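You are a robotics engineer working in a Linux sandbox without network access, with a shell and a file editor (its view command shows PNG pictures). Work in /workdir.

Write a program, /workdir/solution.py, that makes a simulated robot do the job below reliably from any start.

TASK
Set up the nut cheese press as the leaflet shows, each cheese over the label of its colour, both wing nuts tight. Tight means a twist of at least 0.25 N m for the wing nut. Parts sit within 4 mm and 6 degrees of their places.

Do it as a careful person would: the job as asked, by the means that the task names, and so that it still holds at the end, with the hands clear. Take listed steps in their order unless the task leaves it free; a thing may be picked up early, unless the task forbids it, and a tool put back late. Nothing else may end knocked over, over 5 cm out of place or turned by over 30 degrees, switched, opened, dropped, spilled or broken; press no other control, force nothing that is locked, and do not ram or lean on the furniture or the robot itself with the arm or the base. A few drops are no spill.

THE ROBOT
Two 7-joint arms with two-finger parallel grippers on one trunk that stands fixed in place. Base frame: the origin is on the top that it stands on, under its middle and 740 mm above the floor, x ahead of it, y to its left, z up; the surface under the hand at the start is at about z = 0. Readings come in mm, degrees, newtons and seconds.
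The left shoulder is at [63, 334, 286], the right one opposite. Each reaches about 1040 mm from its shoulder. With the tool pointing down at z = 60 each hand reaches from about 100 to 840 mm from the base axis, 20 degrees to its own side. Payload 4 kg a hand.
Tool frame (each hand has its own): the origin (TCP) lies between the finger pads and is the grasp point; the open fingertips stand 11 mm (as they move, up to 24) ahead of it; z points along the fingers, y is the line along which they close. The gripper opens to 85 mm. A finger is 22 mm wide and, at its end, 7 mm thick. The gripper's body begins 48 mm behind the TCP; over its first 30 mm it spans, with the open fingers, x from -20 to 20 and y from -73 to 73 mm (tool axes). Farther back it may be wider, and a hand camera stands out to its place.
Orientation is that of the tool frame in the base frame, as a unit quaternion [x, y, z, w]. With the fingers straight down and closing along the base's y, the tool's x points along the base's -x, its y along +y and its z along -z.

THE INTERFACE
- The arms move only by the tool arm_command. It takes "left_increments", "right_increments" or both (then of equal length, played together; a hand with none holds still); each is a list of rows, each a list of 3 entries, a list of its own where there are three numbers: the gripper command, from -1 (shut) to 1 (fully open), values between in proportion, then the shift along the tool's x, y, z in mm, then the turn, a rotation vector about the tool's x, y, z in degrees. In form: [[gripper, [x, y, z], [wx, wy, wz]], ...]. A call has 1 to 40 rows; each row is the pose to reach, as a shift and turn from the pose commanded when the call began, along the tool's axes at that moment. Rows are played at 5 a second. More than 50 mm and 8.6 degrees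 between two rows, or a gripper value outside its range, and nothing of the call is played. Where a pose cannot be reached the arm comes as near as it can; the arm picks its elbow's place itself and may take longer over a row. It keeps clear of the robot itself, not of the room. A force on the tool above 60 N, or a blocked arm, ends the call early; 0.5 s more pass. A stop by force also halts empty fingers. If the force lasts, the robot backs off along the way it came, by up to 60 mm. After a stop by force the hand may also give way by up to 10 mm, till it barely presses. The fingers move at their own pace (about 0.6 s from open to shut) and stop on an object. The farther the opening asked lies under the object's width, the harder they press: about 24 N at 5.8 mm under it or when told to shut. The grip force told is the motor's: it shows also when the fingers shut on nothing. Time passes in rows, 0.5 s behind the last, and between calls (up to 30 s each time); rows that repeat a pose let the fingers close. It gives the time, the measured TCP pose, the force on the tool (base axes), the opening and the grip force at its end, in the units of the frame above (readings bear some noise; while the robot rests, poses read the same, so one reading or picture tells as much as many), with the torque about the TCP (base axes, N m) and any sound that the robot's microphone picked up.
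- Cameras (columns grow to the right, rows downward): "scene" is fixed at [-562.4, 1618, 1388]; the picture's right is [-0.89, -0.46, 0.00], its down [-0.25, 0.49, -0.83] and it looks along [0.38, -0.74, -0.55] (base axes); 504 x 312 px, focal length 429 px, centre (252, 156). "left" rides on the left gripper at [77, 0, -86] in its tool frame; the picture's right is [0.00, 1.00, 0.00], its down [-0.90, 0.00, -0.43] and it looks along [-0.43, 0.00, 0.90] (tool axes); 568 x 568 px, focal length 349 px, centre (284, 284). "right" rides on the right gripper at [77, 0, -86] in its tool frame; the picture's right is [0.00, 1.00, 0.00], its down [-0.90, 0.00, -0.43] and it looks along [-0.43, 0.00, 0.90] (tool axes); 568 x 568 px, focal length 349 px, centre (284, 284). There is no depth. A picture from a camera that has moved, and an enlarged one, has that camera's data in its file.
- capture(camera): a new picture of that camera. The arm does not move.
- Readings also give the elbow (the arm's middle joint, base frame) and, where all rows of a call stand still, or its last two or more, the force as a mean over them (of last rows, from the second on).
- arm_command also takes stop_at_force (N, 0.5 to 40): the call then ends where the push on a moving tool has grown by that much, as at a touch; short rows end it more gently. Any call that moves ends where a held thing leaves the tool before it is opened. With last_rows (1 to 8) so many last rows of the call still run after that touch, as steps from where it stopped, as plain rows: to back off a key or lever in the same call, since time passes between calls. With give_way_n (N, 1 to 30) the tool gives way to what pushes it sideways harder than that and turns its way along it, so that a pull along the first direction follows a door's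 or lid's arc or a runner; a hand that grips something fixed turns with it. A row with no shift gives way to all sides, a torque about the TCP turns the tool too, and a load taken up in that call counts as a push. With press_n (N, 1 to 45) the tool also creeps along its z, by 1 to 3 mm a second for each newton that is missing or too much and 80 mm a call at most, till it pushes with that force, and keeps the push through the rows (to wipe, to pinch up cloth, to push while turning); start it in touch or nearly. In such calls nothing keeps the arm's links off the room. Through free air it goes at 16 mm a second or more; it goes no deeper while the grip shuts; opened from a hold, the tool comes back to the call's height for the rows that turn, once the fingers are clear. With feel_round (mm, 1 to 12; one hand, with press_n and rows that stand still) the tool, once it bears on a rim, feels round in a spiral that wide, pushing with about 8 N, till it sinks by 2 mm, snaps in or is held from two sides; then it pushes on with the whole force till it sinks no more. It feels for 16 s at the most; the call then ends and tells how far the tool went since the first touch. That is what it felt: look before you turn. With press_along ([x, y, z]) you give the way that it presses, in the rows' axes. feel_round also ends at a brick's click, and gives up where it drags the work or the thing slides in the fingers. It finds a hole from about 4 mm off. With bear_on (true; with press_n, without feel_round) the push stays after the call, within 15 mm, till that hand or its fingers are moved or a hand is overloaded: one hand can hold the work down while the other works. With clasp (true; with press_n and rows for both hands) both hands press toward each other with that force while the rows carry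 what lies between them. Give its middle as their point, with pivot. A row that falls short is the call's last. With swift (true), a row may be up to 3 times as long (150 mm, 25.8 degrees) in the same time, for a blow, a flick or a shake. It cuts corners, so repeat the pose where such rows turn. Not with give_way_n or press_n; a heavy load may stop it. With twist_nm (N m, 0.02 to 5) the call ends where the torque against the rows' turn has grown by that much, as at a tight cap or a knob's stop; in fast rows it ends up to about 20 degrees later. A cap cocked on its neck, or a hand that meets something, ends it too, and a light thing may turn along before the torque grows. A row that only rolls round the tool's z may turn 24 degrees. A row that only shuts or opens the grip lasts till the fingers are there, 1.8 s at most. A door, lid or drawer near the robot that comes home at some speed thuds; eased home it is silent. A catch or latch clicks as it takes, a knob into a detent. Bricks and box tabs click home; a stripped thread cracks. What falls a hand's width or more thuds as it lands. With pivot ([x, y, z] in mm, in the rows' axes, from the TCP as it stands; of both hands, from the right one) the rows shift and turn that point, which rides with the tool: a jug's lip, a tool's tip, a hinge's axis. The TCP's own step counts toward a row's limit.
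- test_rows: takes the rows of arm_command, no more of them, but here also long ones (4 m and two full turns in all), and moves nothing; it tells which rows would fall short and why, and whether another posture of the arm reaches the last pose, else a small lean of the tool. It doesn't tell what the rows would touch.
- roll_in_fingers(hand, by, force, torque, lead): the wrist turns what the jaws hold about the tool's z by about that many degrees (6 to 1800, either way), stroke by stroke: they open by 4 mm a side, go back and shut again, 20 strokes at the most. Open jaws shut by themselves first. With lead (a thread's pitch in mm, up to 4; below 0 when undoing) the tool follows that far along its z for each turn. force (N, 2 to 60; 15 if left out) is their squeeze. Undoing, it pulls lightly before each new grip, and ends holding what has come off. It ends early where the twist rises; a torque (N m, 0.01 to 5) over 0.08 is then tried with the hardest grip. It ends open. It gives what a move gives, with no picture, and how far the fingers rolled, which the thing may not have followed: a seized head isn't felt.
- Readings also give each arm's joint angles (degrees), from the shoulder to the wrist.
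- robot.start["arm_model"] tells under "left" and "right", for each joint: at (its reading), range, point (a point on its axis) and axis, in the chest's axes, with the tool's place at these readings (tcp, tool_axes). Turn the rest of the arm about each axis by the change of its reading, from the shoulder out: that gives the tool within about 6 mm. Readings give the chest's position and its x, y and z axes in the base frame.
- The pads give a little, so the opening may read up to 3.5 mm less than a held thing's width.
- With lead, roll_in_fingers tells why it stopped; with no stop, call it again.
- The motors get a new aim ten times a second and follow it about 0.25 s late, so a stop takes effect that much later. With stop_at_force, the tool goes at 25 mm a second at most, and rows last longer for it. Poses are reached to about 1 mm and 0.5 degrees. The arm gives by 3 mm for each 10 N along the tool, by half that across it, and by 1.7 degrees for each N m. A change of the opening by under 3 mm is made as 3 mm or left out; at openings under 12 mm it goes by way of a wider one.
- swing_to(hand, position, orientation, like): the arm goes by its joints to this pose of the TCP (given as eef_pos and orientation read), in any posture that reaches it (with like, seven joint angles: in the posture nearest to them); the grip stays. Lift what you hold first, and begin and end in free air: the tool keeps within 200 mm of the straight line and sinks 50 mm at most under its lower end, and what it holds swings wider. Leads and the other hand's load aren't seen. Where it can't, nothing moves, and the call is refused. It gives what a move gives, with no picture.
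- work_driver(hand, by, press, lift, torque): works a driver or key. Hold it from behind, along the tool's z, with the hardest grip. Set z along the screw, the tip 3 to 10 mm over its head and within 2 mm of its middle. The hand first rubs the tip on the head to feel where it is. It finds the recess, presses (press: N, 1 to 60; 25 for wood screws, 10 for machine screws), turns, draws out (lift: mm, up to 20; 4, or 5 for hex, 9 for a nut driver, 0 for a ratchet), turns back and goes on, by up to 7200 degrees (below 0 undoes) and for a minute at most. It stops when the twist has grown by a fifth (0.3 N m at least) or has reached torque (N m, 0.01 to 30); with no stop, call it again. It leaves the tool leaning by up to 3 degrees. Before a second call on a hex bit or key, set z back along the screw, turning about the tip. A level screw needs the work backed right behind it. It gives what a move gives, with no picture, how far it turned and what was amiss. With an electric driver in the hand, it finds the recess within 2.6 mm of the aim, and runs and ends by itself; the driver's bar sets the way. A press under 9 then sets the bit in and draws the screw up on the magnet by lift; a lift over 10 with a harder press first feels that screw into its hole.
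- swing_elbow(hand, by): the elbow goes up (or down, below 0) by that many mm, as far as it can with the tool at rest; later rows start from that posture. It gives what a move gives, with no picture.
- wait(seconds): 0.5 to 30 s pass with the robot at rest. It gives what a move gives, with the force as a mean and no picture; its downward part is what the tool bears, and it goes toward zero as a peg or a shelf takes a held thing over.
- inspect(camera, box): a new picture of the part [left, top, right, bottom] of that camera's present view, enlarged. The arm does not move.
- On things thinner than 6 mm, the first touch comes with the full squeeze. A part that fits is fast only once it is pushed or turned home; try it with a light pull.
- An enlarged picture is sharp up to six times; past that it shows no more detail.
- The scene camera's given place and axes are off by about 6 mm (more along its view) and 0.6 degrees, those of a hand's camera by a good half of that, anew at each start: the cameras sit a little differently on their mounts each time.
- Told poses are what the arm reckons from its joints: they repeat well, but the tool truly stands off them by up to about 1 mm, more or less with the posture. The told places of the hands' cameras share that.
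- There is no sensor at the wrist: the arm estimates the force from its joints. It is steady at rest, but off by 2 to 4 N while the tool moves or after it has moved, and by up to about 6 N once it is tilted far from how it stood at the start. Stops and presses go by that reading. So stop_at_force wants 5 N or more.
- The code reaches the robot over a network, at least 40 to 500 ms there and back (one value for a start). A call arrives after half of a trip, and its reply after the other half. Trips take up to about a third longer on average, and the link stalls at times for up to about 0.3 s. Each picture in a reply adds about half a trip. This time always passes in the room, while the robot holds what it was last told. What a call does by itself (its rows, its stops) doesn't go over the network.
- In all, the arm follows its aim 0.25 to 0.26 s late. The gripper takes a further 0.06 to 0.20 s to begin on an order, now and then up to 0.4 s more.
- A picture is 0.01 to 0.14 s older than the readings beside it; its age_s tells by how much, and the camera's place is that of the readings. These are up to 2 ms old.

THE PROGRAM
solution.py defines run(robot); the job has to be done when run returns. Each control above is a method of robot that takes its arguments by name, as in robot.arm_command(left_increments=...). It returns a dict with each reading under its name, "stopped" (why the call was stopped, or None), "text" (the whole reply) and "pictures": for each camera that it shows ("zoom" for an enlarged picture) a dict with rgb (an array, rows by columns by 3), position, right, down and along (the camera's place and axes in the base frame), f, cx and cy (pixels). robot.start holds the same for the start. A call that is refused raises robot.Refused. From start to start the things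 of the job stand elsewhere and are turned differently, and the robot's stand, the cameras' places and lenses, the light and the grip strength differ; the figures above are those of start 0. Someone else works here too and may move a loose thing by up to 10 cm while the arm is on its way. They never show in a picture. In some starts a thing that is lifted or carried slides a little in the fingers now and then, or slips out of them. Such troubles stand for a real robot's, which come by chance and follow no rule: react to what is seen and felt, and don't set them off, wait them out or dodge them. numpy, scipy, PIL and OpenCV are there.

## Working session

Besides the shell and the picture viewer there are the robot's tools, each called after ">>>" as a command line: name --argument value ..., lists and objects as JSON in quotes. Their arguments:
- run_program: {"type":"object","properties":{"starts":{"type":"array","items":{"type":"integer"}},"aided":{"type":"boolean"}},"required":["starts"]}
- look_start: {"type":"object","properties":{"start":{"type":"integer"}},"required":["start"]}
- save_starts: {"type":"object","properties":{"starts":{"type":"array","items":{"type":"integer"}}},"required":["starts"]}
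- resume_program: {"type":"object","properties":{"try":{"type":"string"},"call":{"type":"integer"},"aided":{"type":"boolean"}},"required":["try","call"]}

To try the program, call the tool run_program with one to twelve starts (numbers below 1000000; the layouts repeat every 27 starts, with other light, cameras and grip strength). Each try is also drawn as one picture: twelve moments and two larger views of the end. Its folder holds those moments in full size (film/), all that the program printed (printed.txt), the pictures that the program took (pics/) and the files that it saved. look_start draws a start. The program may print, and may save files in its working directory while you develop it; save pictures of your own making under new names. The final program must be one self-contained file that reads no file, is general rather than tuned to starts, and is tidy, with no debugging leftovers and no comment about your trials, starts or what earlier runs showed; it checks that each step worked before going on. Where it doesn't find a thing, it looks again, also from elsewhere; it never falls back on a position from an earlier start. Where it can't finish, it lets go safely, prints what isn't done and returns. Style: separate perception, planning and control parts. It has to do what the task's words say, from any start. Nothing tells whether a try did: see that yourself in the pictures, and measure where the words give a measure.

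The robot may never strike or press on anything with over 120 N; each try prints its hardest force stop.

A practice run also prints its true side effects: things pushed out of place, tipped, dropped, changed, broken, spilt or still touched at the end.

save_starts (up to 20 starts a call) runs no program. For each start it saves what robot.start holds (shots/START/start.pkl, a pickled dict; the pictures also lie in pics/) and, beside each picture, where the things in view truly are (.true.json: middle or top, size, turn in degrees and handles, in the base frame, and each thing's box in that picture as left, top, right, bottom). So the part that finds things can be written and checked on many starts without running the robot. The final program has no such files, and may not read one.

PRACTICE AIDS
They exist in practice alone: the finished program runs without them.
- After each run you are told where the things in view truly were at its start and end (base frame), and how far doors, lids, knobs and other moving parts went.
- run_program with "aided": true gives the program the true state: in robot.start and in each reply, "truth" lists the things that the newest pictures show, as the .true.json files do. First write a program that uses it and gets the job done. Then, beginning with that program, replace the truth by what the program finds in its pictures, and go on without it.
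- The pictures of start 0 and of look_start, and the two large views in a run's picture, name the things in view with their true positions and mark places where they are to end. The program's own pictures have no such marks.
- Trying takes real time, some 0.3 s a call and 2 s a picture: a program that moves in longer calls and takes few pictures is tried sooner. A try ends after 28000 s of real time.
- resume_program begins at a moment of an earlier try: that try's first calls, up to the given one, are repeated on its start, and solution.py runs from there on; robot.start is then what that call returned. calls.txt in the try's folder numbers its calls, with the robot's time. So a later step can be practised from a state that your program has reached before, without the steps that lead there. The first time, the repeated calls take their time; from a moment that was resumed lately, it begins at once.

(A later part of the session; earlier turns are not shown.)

View /workdir/runs/009_start15/film.png

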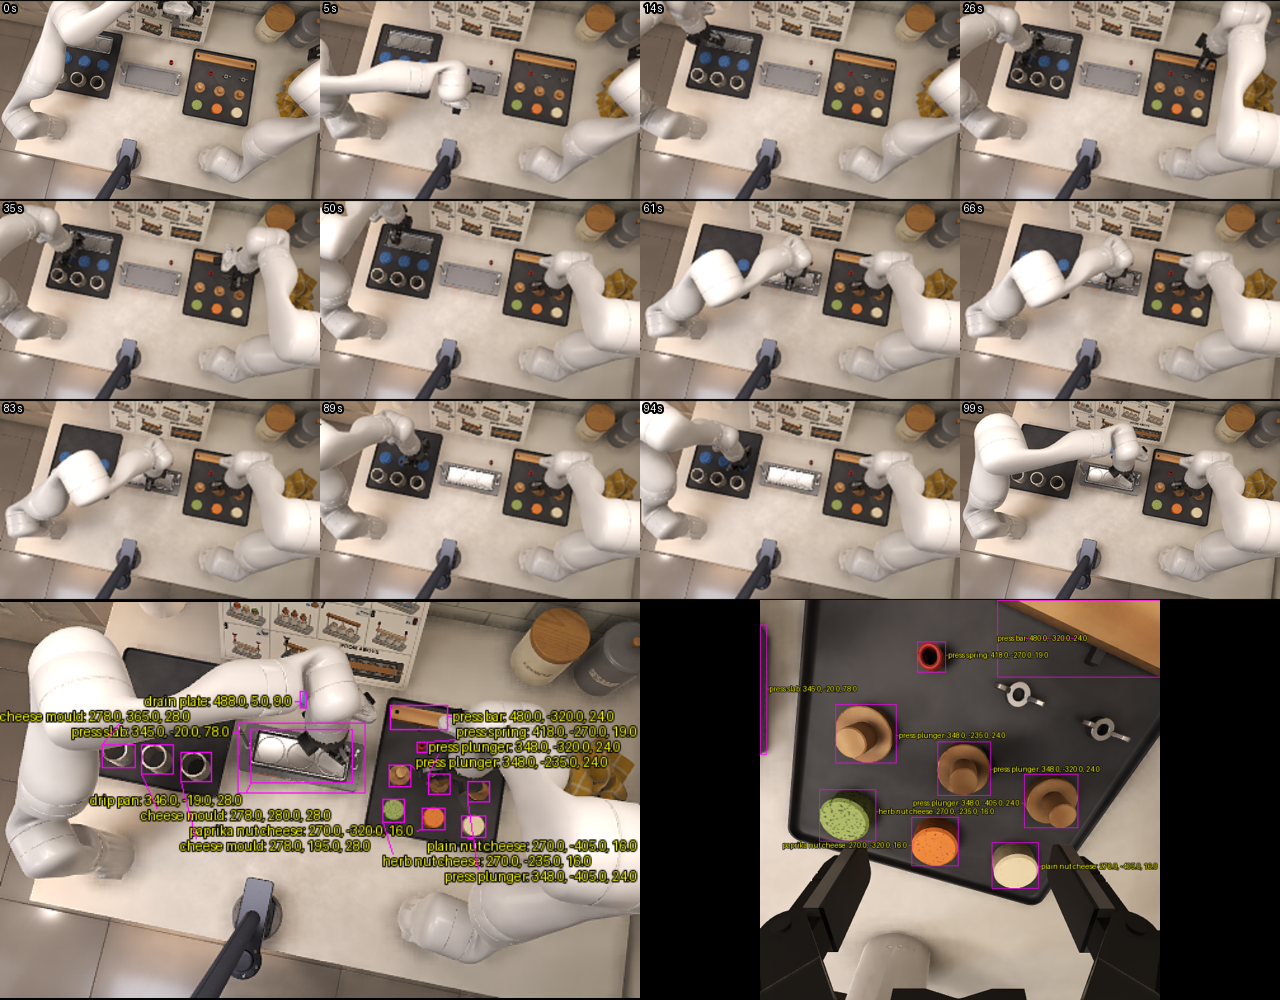

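```bash
cd /workdir && ls dev dev/src && wc -l dev/src/* && cat dev/src/1_geometry.py dev/src/2_shapes.py
```

```text
dev:
base.py
build.py
final.py
harness.py
meas.py
meas2.py
meas3.py
mont.py
press.py
profile_map.py
src
survey.py
tools.py

dev/src:
1_geometry.py
2_shapes.py
3_perception.py
4_search.py
5_planning.py
6_control.py
7_job.py
   82 dev/src/1_geometry.py
  203 dev/src/2_shapes.py
  217 dev/src/3_perception.py
  189 dev/src/4_search.py
  200 dev/src/5_planning.py
   75 dev/src/6_control.py
  245 dev/src/7_job.py
 1211 total
"""Set up the nut cheese press.

The parts go on in the leaflet's order: drip pan, drain plates, moulds, cheeses (each over its label),
plungers, bar, springs and wing nuts.  The program has five sections:

  shapes      the geometry of the parts and of the hand
  perception  finds the parts by fitting their edges to the hand cameras' pictures
  planning    chooses grasps and paths on a height map of what has been found
  control     moves the arms, with guarded approaches
  job         the steps of the leaflet, each checked before the next begins

Lengths are in mm, angles in degrees, poses are 4 x 4 matrices in the base frame.
"""
import collections
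import functools

import cv2
import numpy as np
from scipy.linalg import block_diag
from scipy.optimize import linear_sum_assignment
from scipy.spatial.transform import Rotation

UP = np.array([0.0, 0.0, 1.0])


def rigid(position=(0, 0, 0), turn=(0, 0, 0)):
    """The pose with this position and rotation vector."""
    pose = np.eye(4)
    pose[:3, :3] = cv2.Rodrigues(np.radians(np.asarray(turn, float)))[0]
    pose[:3, 3] = position
    return pose


def inverse(pose):
    return np.linalg.inv(pose)


def apply(pose, points):
    return np.asarray(points, float) @ pose[:3, :3].T + pose[:3, 3]


def turn_of(pose):
    return Rotation.from_matrix(pose[:3, :3]).as_rotvec(degrees=True)


def shifted(pose, by):
    return rigid(by) @ pose


def nudged(pose, by, turn, about=(0, 0, 0)):
    """The pose shifted, and turned in the base frame about one of its own points."""
    pivot = apply(pose, about)
    return rigid(pivot + by, turn) @ rigid(-pivot) @ pose


def bearing(vector):
    return np.degrees(np.arctan2(vector[1], vector[0]))


def wrapped(angle, period=360):
    return (angle + period / 2) % period - period / 2


def lean_of(pose):
    """The angle between the pose's z axis and the vertical."""
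    return np.degrees(np.arccos(np.clip(pose[2, 2], -1, 1)))


def unit(vectors):
    return vectors / (np.linalg.norm(vectors, axis=-1, keepdims=True) + 1e-12)


def grid(*axes):
    return np.stack(np.meshgrid(*axes, indexing='ij'), -1).reshape(-1, len(axes))


def spread(reach, step):
    """Evenly spaced values from -reach to reach, zero among them."""
    count = int(np.ceil(reach / step - 1e-9))
    return np.linspace(-reach, reach, 2 * count + 1)


# ======================================================================================== shapes

class Solid:
    """A profile of (radius, height) corners swept round a rectangular core; with no core it is round.

    `edges` picks the corners that show as edges in a picture, `walls` the upright sides that show
    as outlines of a round solid.
    """
    CELL = 0.25

    def __init__(self, profile, edges=(), walls=(), core=(0, 0), at=(0, 0, 0), turn=(0, 0, 0)):
        self.profile = np.array(profile, float)
        self.edges, self.walls, self.core = edges, walls, np.array(core, float)
        self.pose = rigid(at, turn)
        self.to_local = inverse(self.pose)
        self.low = self.profile.min(0) - 1
        cells = np.round((self.profile - self.low) / self.CELL).astype(np.int32)
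        section = np.zeros(cells.max(0)[::-1] + 5, np.uint8)
        cv2.fillPoly(section, [cells], 1)
        section[:, :5] = section[:, 4:5] * (self.profile[:, 0].min() == 0)
        self.section = cv2.erode(section, np.ones((3, 3), np.uint8)) > 0

    def contains(self, points):
        local = apply(self.to_local, points)
        beyond = np.maximum(np.abs(local[:, :2]) - self.core, 0)
        rows, columns = self.section.shape
        column = np.clip((np.hypot(*beyond.T) - self.low[0]) / self.CELL + 0.5, 0, columns - 1)
        row = np.clip((local[:, 2] - self.low[1]) / self.CELL + 0.5, 0, rows - 1)
        return self.section[row.astype(int), column.astype(int)]

    def loop(self, radius, height, step):
        """Points and tangents of the closed line through one corner of the profile."""
        points, tangents = [], []
        arcs = int(np.ceil(radius * np.pi / 2 / step))
        for quarter, signs in enumerate([(1, 1), (-1, 1), (-1, -1), (1, -1)]):
            corner = self.core * signs
            for angle in (quarter + (np.arange(arcs) + 0.5) / max(arcs, 1)) * np.pi / 2:
                points.append(corner + radius * np.array([np.cos(angle), np.sin(angle)]))
                tangents.append((-np.sin(angle), np.cos(angle)))
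            out = np.array([(0, 1), (-1, 0), (0, -1), (1, 0)][quarter])
            along, length = np.array([-out[1], out[0]]), 2 * self.core[quarter % 2]
            count = int(np.ceil(length / step))
            for k in range(count):
                points.append(corner + radius * out + along * length * (k + 0.5) / count)
                tangents.append(along)
        if not points:
            return np.zeros((0, 3)), np.zeros((0, 3))
        points = np.column_stack([points, np.full(len(points), height)])
        return apply(self.pose, points), np.array(tangents) @ self.pose[:3, :2].T

    def creases(self):
        for radius, height in self.profile[list(self.edges)]:
            yield self.loop(radius, height, np.clip(0.14 * (radius + self.core.max()), 1.2, 5))

    def outlines(self, eye):
        """Points and tangents of the lines where the round walls turn away from the eye."""
        x, y, _ = apply(self.to_local, eye)
        for wall in self.walls:
            (radius, bottom), (_, top) = self.profile[wall:wall + 2]
            if np.hypot(x, y) < 1.5 * radius:
                continue
            count = int(np.clip(abs(top - bottom) / 2.5, 2, 20))
            heights = bottom + (top - bottom) * (np.arange(count) + 0.5) / count
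            for side in (-1, 1):
                angle = np.arctan2(y, x) + side * np.arccos(radius / np.hypot(x, y))
                line = grid([radius * np.cos(angle)], [radius * np.sin(angle)], heights)
                yield apply(self.pose, line), np.tile(self.pose[:3, 2], (count, 1))

    def skin(self, step):
        """Points all over the surface."""
        points = []
        for a, b in zip(self.profile, np.roll(self.profile, -1, 0)):
            for corner in np.linspace(a, b, int(np.linalg.norm(b - a) / step) + 2)[:-1]:
                points.append(self.loop(*corner, step)[0])
        if self.profile[:, 0].min() == 0:
            heights = self.profile[self.profile[:, 0] == 0, 1]
            points.append(apply(self.pose, grid(*(spread(half, step) for half in self.core), heights)))
        return np.vstack(points)


def block(x, y, z, edges=(), rounding=0.5, turn=(0, 0, 0)):
    """A box over three (from, to) ranges, turned about its middle."""
    middle, half = np.mean([x, y, z], 1), np.abs(np.diff([x, y, z])[:, 0]) / 2
    profile = [(0, -half[2]), (rounding, -half[2]), (rounding, half[2]), (0, half[2])]
    return Solid(profile, edges, core=half[:2] - rounding, at=middle, turn=turn)


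def line(radius, height, core=(0, 0), at=(0, 0, 0)):
    """An edge with no substance of its own, such as the rim of a hole."""
    return Solid([(radius, height)], edges=[0], core=core, at=at)


class Shape:
    """Solids in one frame, with its origin in the middle of the underside."""

    def __init__(self, solids, colour=None, paint=None, symmetry=0):
        self.solids, self.colour, self.paint, self.symmetry = solids, colour, paint, symmetry
        self.skin = np.vstack([solid.skin(4.0) for solid in solids])
        self.low, self.high = self.skin.min(0) - 0.5, self.skin.max(0) + 0.5
        self.height = self.skin[:, 2].max()
        self.middle = np.array([0, 0, self.height / 2])
        self.radius = np.hypot(*self.skin[:, :2].T).max()
        self.creases = [crease for solid in solids for crease in solid.creases()]

    def fine_skin(self):
        return np.vstack([solid.skin(1.4) for solid in self.solids])

    def contains(self, points):
        inside = np.all((points > self.low) & (points < self.high), axis=1)
        near = points[inside]
        inside[inside] = np.any([solid.contains(near) for solid in self.solids], axis=0)
        return inside

    def edges(self, eye):
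        lines = self.creases + [outline for solid in self.solids for outline in solid.outlines(eye)]
        return np.vstack([points for points, _ in lines]), np.vstack([tangents for _, tangents in lines])


def ring(radius, height, count=12):
    angles = np.arange(count) * 2 * np.pi / count
    return np.column_stack([radius * np.cos(angles), radius * np.sin(angles), np.full(count, height)])


SLOTS = (-65.5, 0.0, 65.5)      # along the pan: its three rings, and the slab's three labels
RODS = (-116.0, 116.0)          # along the slab
ROD_TOP = 155.5
TRAY_FLOOR = 4.0

TRAY = Shape(
    [Solid([(0, 0), (12, 0), (12, 13), (5, 13), (5, TRAY_FLOOR), (0, TRAY_FLOOR)], edges=[2], core=(137, 127.5))],
    'grey', grid(spread(120, 40), spread(120, 40), [TRAY_FLOOR]), symmetry=180)
RAILS = Shape([block((84, 136), (y - 4, y + 4), (TRAY_FLOOR, 16)) for y in (-60, 60)])    # on the bar's tray
SLAB = Shape(
    [Solid([(0, 0), (10, 0), (10, 23.2), (4, 23.2), (4, 19), (0, 19)], edges=[1, 2], core=(120, 42)),
     line(0.5, 22, core=(104.5, 39.5)), line(0.5, 19.1, core=(102.5, 37.5))]
    + [Solid([(0, 19), (7, 19), (7, 26.5), (4, 26.5), (4, 154), (3, ROD_TOP), (0, ROD_TOP)],
             edges=[2, 5], walls=[3], at=(x, 0, 0)) for x in RODS],
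    'grey', grid(spread(90, 30), spread(30, 30), [19]), symmetry=180)
ROD = Shape(
    [Solid([(0, 120), (4, 120), (4, 154), (3, ROD_TOP), (0, ROD_TOP)], edges=[2, 3], walls=[1])],
    'grey', ring(1.5, ROD_TOP))
PAN = Shape(
    [Solid([(0, 0), (6, 0), (7.7, 17.1), (5.4, 17.1), (4, 4), (0, 4)], edges=[2, 3], core=(95, 30))]
    + [Solid([(27.3, 4), (30.3, 4), (30.3, 7.6), (27.3, 7.6)], edges=[2, 3], at=(x, 0, 0)) for x in SLOTS],
    'grey', grid(spread(80, 20), spread(20, 20), [4]), symmetry=180)
PLATE = Shape(
    [Solid([(0, 0), (27, 0), (27, 8), (22.3, 8), (22.3, 12), (20.7, 14), (0, 14)], edges=[1, 2, 3, 4, 5])],
    'blue', np.vstack([ring(19, 14), ring(25, 8)]))
MOULD = Shape(
    [Solid([(23, 0), (27, 0), (27, 47.5), (23, 47.5)], edges=[1, 2, 3], walls=[1])],
    'grey', ring(25, 47.5))
CHEESE = Shape(
    [Solid([(0, 0), (19.6, 0), (22.1, 2.8), (22.1, 21.3), (19.6, 24), (0, 24)], edges=[2, 3, 4], walls=[2])],
    'cheese', np.vstack([ring(8, 24), ring(16, 24)]))
PLUNGER = Shape(
    [Solid([(0, 0), (21.5, 0), (22.5, 1.2), (22.5, 12.2), (11, 13), (11, 38.6), (10, 39.8), (0, 39.8)],
           edges=[2, 3, 4, 5], walls=[2, 4])],
    'wood', np.vstack([ring(6, 40), ring(18, 13)]))
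BAR = Shape(
    [Solid([(0, 0), (3, 0), (3, 15.4), (0, 15.4)], edges=[1, 2], core=(126, 13))]
    + [line(4.7, 15.7, at=(x, 0, 0)) for x in RODS],
    'wood', grid(spread(105, 15), spread(10, 10), [16]), symmetry=180)
SPRING = Shape(
    [Solid([(4.9, 1), (8, 1), (8, 28.4), (4.9, 28.4)], edges=[1, 2, 3], walls=[1])],
    'red', ring(6.5, 28.4))
NUT = Shape(
    [Solid([(4.4, 0), (8.8, 0), (8.8, 11.3), (4.4, 11.3)], edges=[1, 2, 3])]
    + [block((7 * side, 21 * side), (-2, 2), (10.5, 17.5), edges=[1, 2], turn=(0, -48 * side, 0))
       for side in (-1, 1)],
    'grey', ring(6.6, 11.3), symmetry=180)


def fingertip(opening):
    """How far the fingertips stand ahead of the TCP: they swing forward as they close."""
    return np.sqrt(57.15 ** 2 - (opening / 2 - 5) ** 2) - 32.1


@functools.lru_cache(maxsize=None)
def hand_shape(opening):
    """The gripper with its wrist and camera, in the tool frame."""
    half, tip = opening / 2, fingertip(opening)
    solids = [block((-20, 20), (-42, 42), (-90, -55), rounding=5),
              Solid([(0, -260), (46, -260), (46, -140), (38, -135), (38, -78), (0, -78)]),
              block((30, 62), (-13, 13), (-135, -105)), block((62, 100), (-14, 14), (-120, -80)),
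              block((-58, -32), (-20, 20), (-125, -85)), block((40, 85), (-45, 45), (-175, -140))]
    for side in (-1, 1):
        def limb(width, inner, outer, back, front):
            return block((-width / 2, width / 2), (side * inner, side * outer), (back, front))

        def link(width, thickness, a, b):
            (y, z), (dy, dz) = np.add(a, b) / 2, np.subtract(b, a)
            length = np.hypot(dy, dz) / 2 + thickness / 3
            return block((-width / 2, width / 2), (side * y - thickness / 2, side * y + thickness / 2),
                         (z - length, z + length), turn=(-side * bearing((dz, dy)), 0, 0))

        solids += [limb(22, half, half + 7.5, tip - 38, tip), limb(15, half + 6, half + 13, tip - 40, tip - 7),
                   limb(27, half + 3, half + 30, tip - 56, tip - 39),
                   link(39, 13, (13, -77), (half + 8, tip - 45)),
                   link(27, 13, (half + 25, tip - 51), (55 + half / 6, 2 * tip - 109))]
    return Shape(solids)
```

```bash
cd /workdir && cat dev/src/3_perception.py
```

```text
# ==================================================================================== perception

class Thing:
    """A shape at a pose.  `fit` tells how well pictures bore it out, `tint` what colour they showed."""

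    def __init__(self, name, shape, pose):
        self.name, self.shape, self.pose = name, shape, pose
        self.fit, self.tint = 0.0, None

    @property
    def middle(self):
        return apply(self.pose, self.shape.middle)

    def contains(self, points):
        return self.shape.contains(apply(inverse(self.pose), points))


def sample(image, pixels, interpolation=cv2.INTER_LINEAR):
    """The image's values at a two-dimensional array of pixel places; zero outside."""
    return cv2.remap(image, (pixels - 0.5).astype(np.float32), None, interpolation)


class View:
    """A picture from a hand camera.  `mount` is the camera's true pose in the frame of its told pose."""

    def __init__(self, picture, tool, opening, mount):
        self.rgb = picture['rgb'].astype(np.float32)
        self.focal, self.centre = picture['f'], np.array([picture['cx'], picture['cy']])
        self.told = np.eye(4)
        axes = np.column_stack([picture['right'], picture['down'], picture['along']])
        self.told[:3, :3], self.told[:3, 3] = Rotation.from_matrix(axes).as_matrix(), picture['position']
        self.hand = Thing('hand', hand_shape(round(opening)), tool)
        self.set_mount(mount)
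        smooth = cv2.GaussianBlur(self.rgb, (0, 0), 0.7)
        self.slopes = [cv2.Sobel(smooth, -1, dx, 1 - dx, scale=1 / 8) for dx in (1, 0)]
        self.grain = (1.2 + 0.012 * cv2.GaussianBlur(self.rgb.mean(2), (0, 0), 3)) ** 2

    def set_mount(self, mount):
        self.mount, self.camera = mount, self.told @ mount
        self.to_camera, self.eye = inverse(self.camera), self.camera[:3, 3]

    def to_pixels(self, local):
        return self.centre + self.focal * local[..., :2] / np.maximum(local[..., 2:], 1)

    def project(self, points):
        return self.to_pixels(apply(self.to_camera, points))

    def normals(self, points, tangents):
        along = unit(self.project(points + 0.1 * tangents) - self.project(points))
        return np.column_stack([-along[:, 1], along[:, 0]])

    def in_frame(self, points, border=4):
        pixels = self.project(points)
        return np.all((pixels > border) & (pixels < np.array(self.rgb.shape[1::-1]) - border), axis=-1)

    def pixel_size(self, point):
        return np.linalg.norm(point - self.eye) / self.focal

    def clear(self):
        """A mask of the pixels that the hand does not cover."""
        mask = np.ones(self.rgb.shape[:2], np.float32)
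        for solid in self.hand.shape.solids:
            local = apply(self.to_camera @ self.hand.pose, solid.skin(6.0))
            local = local[local[:, 2] > 20]
            if len(local) > 2:
                cv2.fillConvexPoly(mask, cv2.convexHull(self.to_pixels(local).astype(np.int32)), 0)
        return cv2.erode(mask, np.ones((9, 9), np.uint8))

    def tints(self):
        """For each pixel log(red / green) and log(green / blue), with the picture's colour cast taken out."""
        smooth = cv2.GaussianBlur(self.rgb, (0, 0), 1.0)
        tints = -np.diff(np.log(smooth + 6), axis=2)
        plain = (self.clear > 0) & (smooth.min(2) > 30) & (smooth.max(2) < 245) & (np.abs(tints).max(2) < 0.3)
        cast = np.median(tints[plain], axis=0) if plain.any() else 0
        return (tints - cast) * (smooth.min(2, keepdims=True) < 225)

    def nearest_edges(self, pixels, normals, window):
        """Along each normal: the distance to the likeliest edge, and how clear that edge is (0 to 1)."""
        steps = spread(np.ceil(2 * window + 1), 0.5)
        places = pixels[:, None] + steps[:, None] * normals[:, None]
        gx, gy = (sample(slope, places, cv2.INTER_CUBIC) for slope in self.slopes)
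        nx, ny = normals.T[..., None, None]
        across, along = ((gx * nx + gy * ny) ** 2).mean(2), ((gx * ny - gy * nx) ** 2).mean(2)
        clarity = np.maximum(across - 2 * along, 0) / (across + along + sample(self.grain, places) + 1e-3)
        strength = np.sqrt(across)
        peak = (strength >= np.roll(strength, 1, 1)) & (strength > np.roll(strength, -1, 1))
        peak[:, [0, -1]] = False
        best = np.argmax(peak * clarity * np.sqrt(strength) * np.exp(-0.5 * (steps / window) ** 2), axis=1)
        rows, best = np.arange(len(pixels)), np.clip(best, 1, len(steps) - 2)
        before, top, after = (strength[rows, best + k] for k in (-1, 0, 1))
        fraction = np.clip(0.5 * (after - before) / np.maximum(2 * top - before - after, 1e-6), -0.5, 0.5)
        return steps[best] + 0.5 * fraction, (peak * clarity)[rows, best]


RAY_STEPS = np.concatenate([[0.9, 1.6, 2.5, 3.6], np.arange(5, 60, 2.0), np.arange(60, 260, 3.5)])


def unhidden(points, eye, things):
    """Which of the points none of the things hides from the eye."""
    free = np.ones(len(points), bool)
    distance = np.linalg.norm(eye - points, axis=1)
    steps = np.minimum(RAY_STEPS, distance[:, None] - 45)
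    rays = points[:, None] + steps[..., None] * unit(eye - points)[:, None]
    low, high = rays.min((0, 1), initial=np.inf), rays.max((0, 1), initial=-np.inf)
    for thing in things:
        corners = apply(thing.pose, grid(*zip(thing.shape.low, thing.shape.high)))
        if np.all(corners.max(0) > low) and np.all(corners.min(0) < high):
            free[free] = ~thing.contains(rays[free].reshape(-1, 3)).reshape(-1, len(RAY_STEPS)).any(1)
    return free


def visible_edges(thing, view, others):
    """The points and tangents of the thing's edges that the view should show, in the thing's frame."""
    points, tangents = thing.shape.edges(apply(inverse(thing.pose), view.eye))
    world = apply(thing.pose, points)
    seen = view.in_frame(world)
    seen[seen] = unhidden(world[seen], view.eye, [thing, view.hand, *others])
    return points[seen], tangents[seen]


def edge_gaps(thing, view, points, tangents, window):
    """For each edge point: its gap to the picture's edge, that edge's clarity, and how the gap answers
    to a shift and turn of the thing and to a shift and turn of the camera."""
    world = apply(thing.pose, points)
    pixels, normals = view.project(world), view.normals(world, tangents @ thing.pose[:3, :3].T)
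    gap, clarity = view.nearest_edges(pixels, normals, window)
    shift = np.column_stack([((view.project(world + 0.1 * axis) - pixels) * normals).sum(1) / 0.1
                             for axis in np.eye(3)])
    axes = view.camera[:3, :3]
    of_thing = np.hstack([shift, np.radians(np.cross(world - thing.middle, shift))])
    of_camera = -np.hstack([shift @ axes, np.radians(np.cross(world - view.eye, shift)) @ axes])
    return gap, clarity, of_thing, of_camera


TINTS = {'grey': [(0, 0)], 'blue': [(-0.36, -0.35)], 'wood': [(0.24, 0.35)], 'red': [(0.8, 0.05)],
         'cheese': [(-0.13, 0.47), (0.01, 0.13), (0.45, 0.6)]}


def likeness(tints, colour):
    """How near the tints lie to the named colour, from 0 to 1."""
    return np.max([np.exp(-0.5 * ((tints - tint) ** 2).sum(-1) / (0.13 + 0.15 * np.hypot(*tint)) ** 2)
                   for tint in TINTS[colour]], axis=0)


def tints_at(points, views, things):
    """The tints that the views show at those of the points that the things leave in sight."""
    tints = [np.zeros((0, 2))]
    for view in views:
        seen = points[view.in_frame(points) & unhidden(points, view.eye, [view.hand, *things])]
        if len(seen):
            tints.append(sample(view.tints, view.project(seen)[None])[0])
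    return np.vstack(tints)


def leeway(shift=0.0, turn=0.0, axes=np.eye(3)):
    """How far a pose may be off: shifts along three axes and turns about them, as a matrix."""
    return block_diag(axes * shift, axes * turn)


def refine(things, views, others, freedom, windows, mount_freedom=leeway()):
    """Move the things, within their freedom, till their edges lie on those in the pictures; set their fits.

    Edges are sought within each of the `windows` (pixels) in turn.  With `mount_freedom` the camera's
    seat on the hand is corrected too.
    """
    scale = block_diag(*[freedom] * len(things), mount_freedom)
    poses, mounts = [thing.pose for thing in things], [view.mount for view in views]
    sights = [(k, view, *visible_edges(thing, view, [other for other in (*things, *others) if other is not thing]))
              for k, thing in enumerate(things) for view in views]
    sights = [sight for sight in sights if len(sight[2]) > 8]
    for thing in things:
        thing.fit = 0.0
    if not sights:
        return
    owner = np.concatenate([np.full(len(points), k) for k, _, points, _ in sights])
    share = np.concatenate([np.full(len(points), min(1, 60 / len(points))) for _, _, points, _ in sights])
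    state = np.zeros(len(scale))
    for window in windows:
        found = [edge_gaps(things[k], view, points, tangents, window) for k, view, points, tangents in sights]
        gap, clarity, of_thing, of_camera = map(np.concatenate, zip(*found))
        slope = np.hstack([of_thing * (owner == k)[:, None] for k in range(len(things))] + [of_camera]) @ scale
        step = np.zeros(len(scale))
        for _ in range(4):
            weight = share * clarity / (1 + ((gap - slope @ step) / (0.6 * window)) ** 2)
            normal = slope.T @ (slope * weight[:, None]) + np.eye(len(scale))
            step = np.linalg.solve(normal, slope.T @ (weight * gap) - state)
        state += step
        *moves, seat = (scale @ state).reshape(-1, 2, 3)
        for thing, pose, move in zip(things, poses, moves):
            thing.pose = nudged(pose, *move, thing.shape.middle)
        for view, mount in zip(views, mounts):
            view.set_mount(mount @ rigid(*seat))
    agreement = clarity * np.exp(-0.5 * ((gap - slope @ step) / 1.2) ** 2)
    for k in np.unique(owner):
        thing = things[k]
        tints = tints_at(apply(thing.pose, thing.shape.paint), views, [*things, *others])
        thing.fit = float(agreement[owner == k].mean())
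        if len(tints):
            thing.fit *= min(1, 0.3 + 1.4 * likeness(tints, thing.shape.colour).mean())
            thing.tint = np.median(tints, axis=0)


def fitted(thing, views, others, freedom):
    """A copy of the thing, refined from its pose and, unless that fits well, from poses round it."""
    window = max(3, 2 / min(view.pixel_size(thing.middle) for view in views))
    best = None
    for step in [np.zeros(6)] + [sign * step for step in freedom.T if step.any() for sign in (1, -1)]:
        trial = Thing(thing.name, thing.shape, nudged(thing.pose, *step.reshape(2, 3), thing.shape.middle))
        refine([trial], views, others, freedom, np.geomspace(window, 1.5, 4))
        refine([trial], views, others, freedom / 3, (1.2, 1))
        if best is None or trial.fit > best.fit + 0.02:
            best = trial
        if best.fit > 0.7 and thing.shape is not BAR:
            break
    return best
```

```bash
cd /workdir && cat dev/src/4_search.py
```

```text
def overhead(views, xs, ys, height, colour):
    """The views laid on a level plane and summed up, as four maps: the two parts of the edge normal
    at twice its angle, the likeness to the colour, and how many views show the spot."""
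    plane = grid(xs, ys, [height]).reshape(len(xs), len(ys), 3)
    maps = np.zeros((4, len(xs), len(ys)), np.float32)
    for view in views:
        pixels = view.project(plane)
        blur = max(0.6, 0.5 * (xs[1] - xs[0]) * view.focal / (view.eye[2] - height))
        rgb = sample(cv2.GaussianBlur(view.rgb, (0, 0), blur), pixels)
        gx, gy = (cv2.Sobel(rgb, -1, 1 - dy, dy, scale=1 / 8) for dy in (1, 0))
        xx, xy, yy = (np.einsum('ijk,ijk->ij', a, b) / 3 for a, b in ((gx, gx), (gx, gy), (gy, gy)))
        norm = xx + yy + (2 + 0.025 * rgb[..., 1]) ** 2
        shown = cv2.erode(sample(view.clear, pixels), np.ones((3, 3), np.uint8))
        maps += shown * np.array([(xx - yy) / norm, 2 * xy / norm, likeness(sample(view.tints, pixels), colour),
                                  np.ones_like(norm)])
    return maps


def thinned(points, count):
    return points[np.unique(np.linspace(0, len(points) - 1, count).astype(int))]


def search(shape, views, area, rests, count):
    """The likeliest poses of the shape over the area, a pair of corners; it lies in one of the `rests`."""
    cell = np.clip(shape.radius / 20, 1.25, 4)
    rim = int(np.linalg.norm(shape.skin, axis=1).max() / cell) + 2
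    xs, ys = (np.arange(low - rim * cell, high + rim * cell, cell) for low, high in np.transpose(area))
    maps = functools.lru_cache(None)(lambda level: overhead(views, xs, ys, level * 2 * cell, shape.colour))

    def maps_at(point):
        i, j = rim + np.round(point[:2] / cell).astype(int)
        return maps(round(point[2] / 2 / cell))[:, i:i + len(xs) - 2 * rim, j:j + len(ys) - 2 * rim]

    def score(pose, edges):
        flat = unit(edges[:, 3:] @ pose[:2, :3].T)
        weights = 1 / ((flat @ flat.T) ** 2).sum(1)     # so that each direction counts the same
        match, cover = 0, 0.4 * float(weights.sum())
        for point, (x, y), weight in zip(apply(pose, edges[:, :3]), flat.tolist(), weights.tolist()):
            cos, sin, _, shown = maps_at(point)
            match, cover = match + weight * (y * y - x * x) * cos - weight * 2 * x * y * sin, cover + weight * shown
        alike, shown = sum(maps_at(point)[2:] for point in apply(pose, thinned(shape.paint, 10)))
        return match / cover * (0.15 + alike / (shown + 2))

    poses, best, which = [], 0, 0
    for rest in rests:
        above = rest[:3, 3] + 1000 * UP
        points, tangents = shape.edges(apply(inverse(rest), above))
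        seen = unhidden(apply(rest, points), above, [Thing('', shape, rest)]) & (np.abs(tangents @ rest[2, :3]) < 0.9)
        edges = thinned(np.hstack([points, tangents])[seen], 48)
        period = shape.symmetry if abs(rest[2, 2]) > 0.9 else 360
        for yaw in np.arange(0, period or 1, np.degrees(1.5 * cell / shape.radius)):
            poses.append(rigid(turn=yaw * UP) @ rest)
            scores = score(poses[-1], edges)
            best, which = np.maximum(best, scores), np.where(scores > best, len(poses) - 1, which)
    found = []
    for _ in range(count):
        i, j = np.unravel_index(np.argmax(best), best.shape)
        if best[i, j] > 0.08:
            found.append(shifted(poses[which[i, j]], (xs[rim + i], ys[rim + j], 0)))
        cv2.circle(best, (int(j), int(i)), int(14 / cell), 0, -1)
    return found


GOOD_FIT = 0.42


def freedom_of(shape):
    """How far a thing that was seen before may be off, as it stands on its support."""
    return leeway((2.5, 2.5, 0), (0, 0, 250 / shape.radius if shape.symmetry else 0))


def overlap(thing, other):
    """Whether the two would take up the same room."""
    first, second = sorted((thing, other), key=lambda t: t.shape.radius)
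    local = apply(inverse(second.pose) @ first.pose, first.shape.skin[::5])
    inside = np.all((local > second.shape.low + 3) & (local < second.shape.high - 3), axis=1)
    if second.shape is SLAB:
        inside &= local[:, 2] < 16
    elif not second.shape.symmetry:
        inside &= np.hypot(*local[:, :2].T) < second.shape.radius - 3
    return inside.mean() > 0.1


def calibrate(views, shapes, area):
    """The camera's true seat on the hand, from views of a tray with three things of each of the shapes."""
    things = [Thing('', shape, pose)
              for shape in shapes for pose in search(shape, views, area, [rigid(TRAY_FLOOR * UP)], 3)]
    refine(things, views, [], leeway((3, 3, 0)), (7, 5, 4, 3, 2, 1.5), leeway((1.5, 1.5, 4), 0.3))
    things = [thing for thing in things if thing.fit > 0.3]
    refine(things, views, [], leeway((1, 1, 0)), (2, 1.5, 1, 1), leeway((0.7, 0.7, 2), 0.15))
    log('mount', views[0].mount[:3, 3], turn_of(views[0].mount), [round(t.fit, 2) for t in things])  #DEV
    return views[0].mount


def read_labels(slab, views, others):
    """The tints of the three labels on the slab's side, in the order of SLOTS; None if they don't show."""
    for side in (-1, 1):
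        patches = [apply(slab.pose, grid(slot + np.array([-19, -17, 17, 19]), [52 * side], (9, 12, 15)))
                   for slot in SLOTS]
        tints = [tints_at(patch, views, [slab, *others]) for patch in patches]
        if min(map(len, tints)) >= 6:
            tints = np.array([np.median(tint, axis=0) for tint in tints])
            if np.ptp(tints, axis=0).max() > 0.25:
                return tints
    return None


def matched(cheeses, labels):
    """The cheeses in the order of the labels that are nearest to their tints."""
    _, order = linear_sum_assignment([[((label - cheese.tint) ** 2).sum() for cheese in cheeses] for label in labels])
    return [cheeses[k] for k in order]


class Scene:
    """What is known of the things on the counter.  `press` lists the slab and the parts that sit on it."""

    def __init__(self):
        self.fixtures, self.things, self.press = [], [], []

    def all(self, shape):
        return [thing for thing in self.things if thing.shape is shape]

    def besides(self, *things):
        return [other for other in self.things if other not in things]

    def floor_at(self, point):
        on_tray = any(thing.shape is TRAY and thing.contains([[*point[:2], 2]])[0] for thing in self.fixtures)
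        return TRAY_FLOOR if on_tray else 0.0

    def add_tray(self, views, area, with_rails):
        for pose in search(TRAY, views, area, [np.eye(4)], 1):
            tray = fitted(Thing('tray', TRAY, pose), views, [], freedom_of(TRAY))
            log('tray', tray.fit, tray.pose[:3, 3], bearing(tray.pose[:3, 0]))  #DEV
            self.fixtures.append(tray)
            if with_rails:
                facing_away = rigid(tray.pose[:3, 3], wrapped(bearing(tray.pose[:3, 0]), 180) * UP)
                self.fixtures.append(Thing('rails', RAILS, facing_away))

    def find(self, name, shape, count, views, area, others):
        """Up to `count` things of the shape that stand in the area, clear of the others."""
        heights = (4, 12, 20) if shape is BAR else (0,) if shape is SLAB else (TRAY_FLOOR,)
        found = []
        for pose in search(shape, views, area, [rigid(height * UP) for height in heights], count + 4):
            guess = Thing(name, shape, pose)
            if sum(thing.fit > 0.58 for thing in found) == count or any(overlap(guess, t) for t in others):
                continue
            if shape is BAR:
                trial = fitted(guess, views, others, leeway((4, 4, 4), (18, 4, 2), pose[:3, :3]))
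            else:
                pose[2, 3] = self.floor_at(pose[:3, 3])
                trial = fitted(guess, views, others, freedom_of(shape))
            log('find', name, trial.fit, trial.pose[:3, 3], turn_of(trial.pose))  #DEV
            rivals = [thing for thing in found if overlap(trial, thing)]
            if trial.fit > max([GOOD_FIT] + [rival.fit for rival in rivals]):
                found = [thing for thing in found if thing not in rivals] + [trial]
        return sorted(found, key=lambda thing: -thing.fit)[:count]

    def discover(self, name, shape, count, views, area):
        """Add things of the shape till there are `count`; tell whether there are."""
        missing = count - len(self.all(shape))
        if missing:
            self.things += self.find(name, shape, missing, views, area, self.things)
        return len(self.all(shape)) == count

    def move(self, thing, pose):
        """Set a thing's pose; the press moves as a whole."""
        motion = pose @ inverse(thing.pose)
        for other in self.press if thing in self.press else [thing]:
            other.pose = motion @ other.pose

    def follow(self, thing, views):
        """Correct the pose of a thing that is about where it was; tell whether it is."""
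        seen = fitted(thing, views, self.besides(thing), freedom_of(thing.shape))
        log('follow', thing.name, seen.fit, seen.pose[:3, 3], seen.pose[:3, 3] - thing.pose[:3, 3])  #DEV
        if seen.fit > GOOD_FIT:
            self.move(thing, seen.pose)
        return seen.fit > GOOD_FIT

    def seek(self, thing, views, reach):
        """Find a thing within `reach` of where it was; tell whether it is there."""
        area = thing.pose[:2, 3] + np.array([[-reach], [reach]])
        others = self.besides(*self.press) if thing in self.press else self.besides(thing)
        for seen in self.find(thing.name, thing.shape, 1, views, area, others):
            turn = bearing(seen.pose[:3, 0]) - bearing(thing.pose[:3, 0])
            self.move(thing, seen.pose @ rigid(turn=(wrapped(turn, thing.shape.symmetry or 1) - turn) * UP))
            return True
        return False
```

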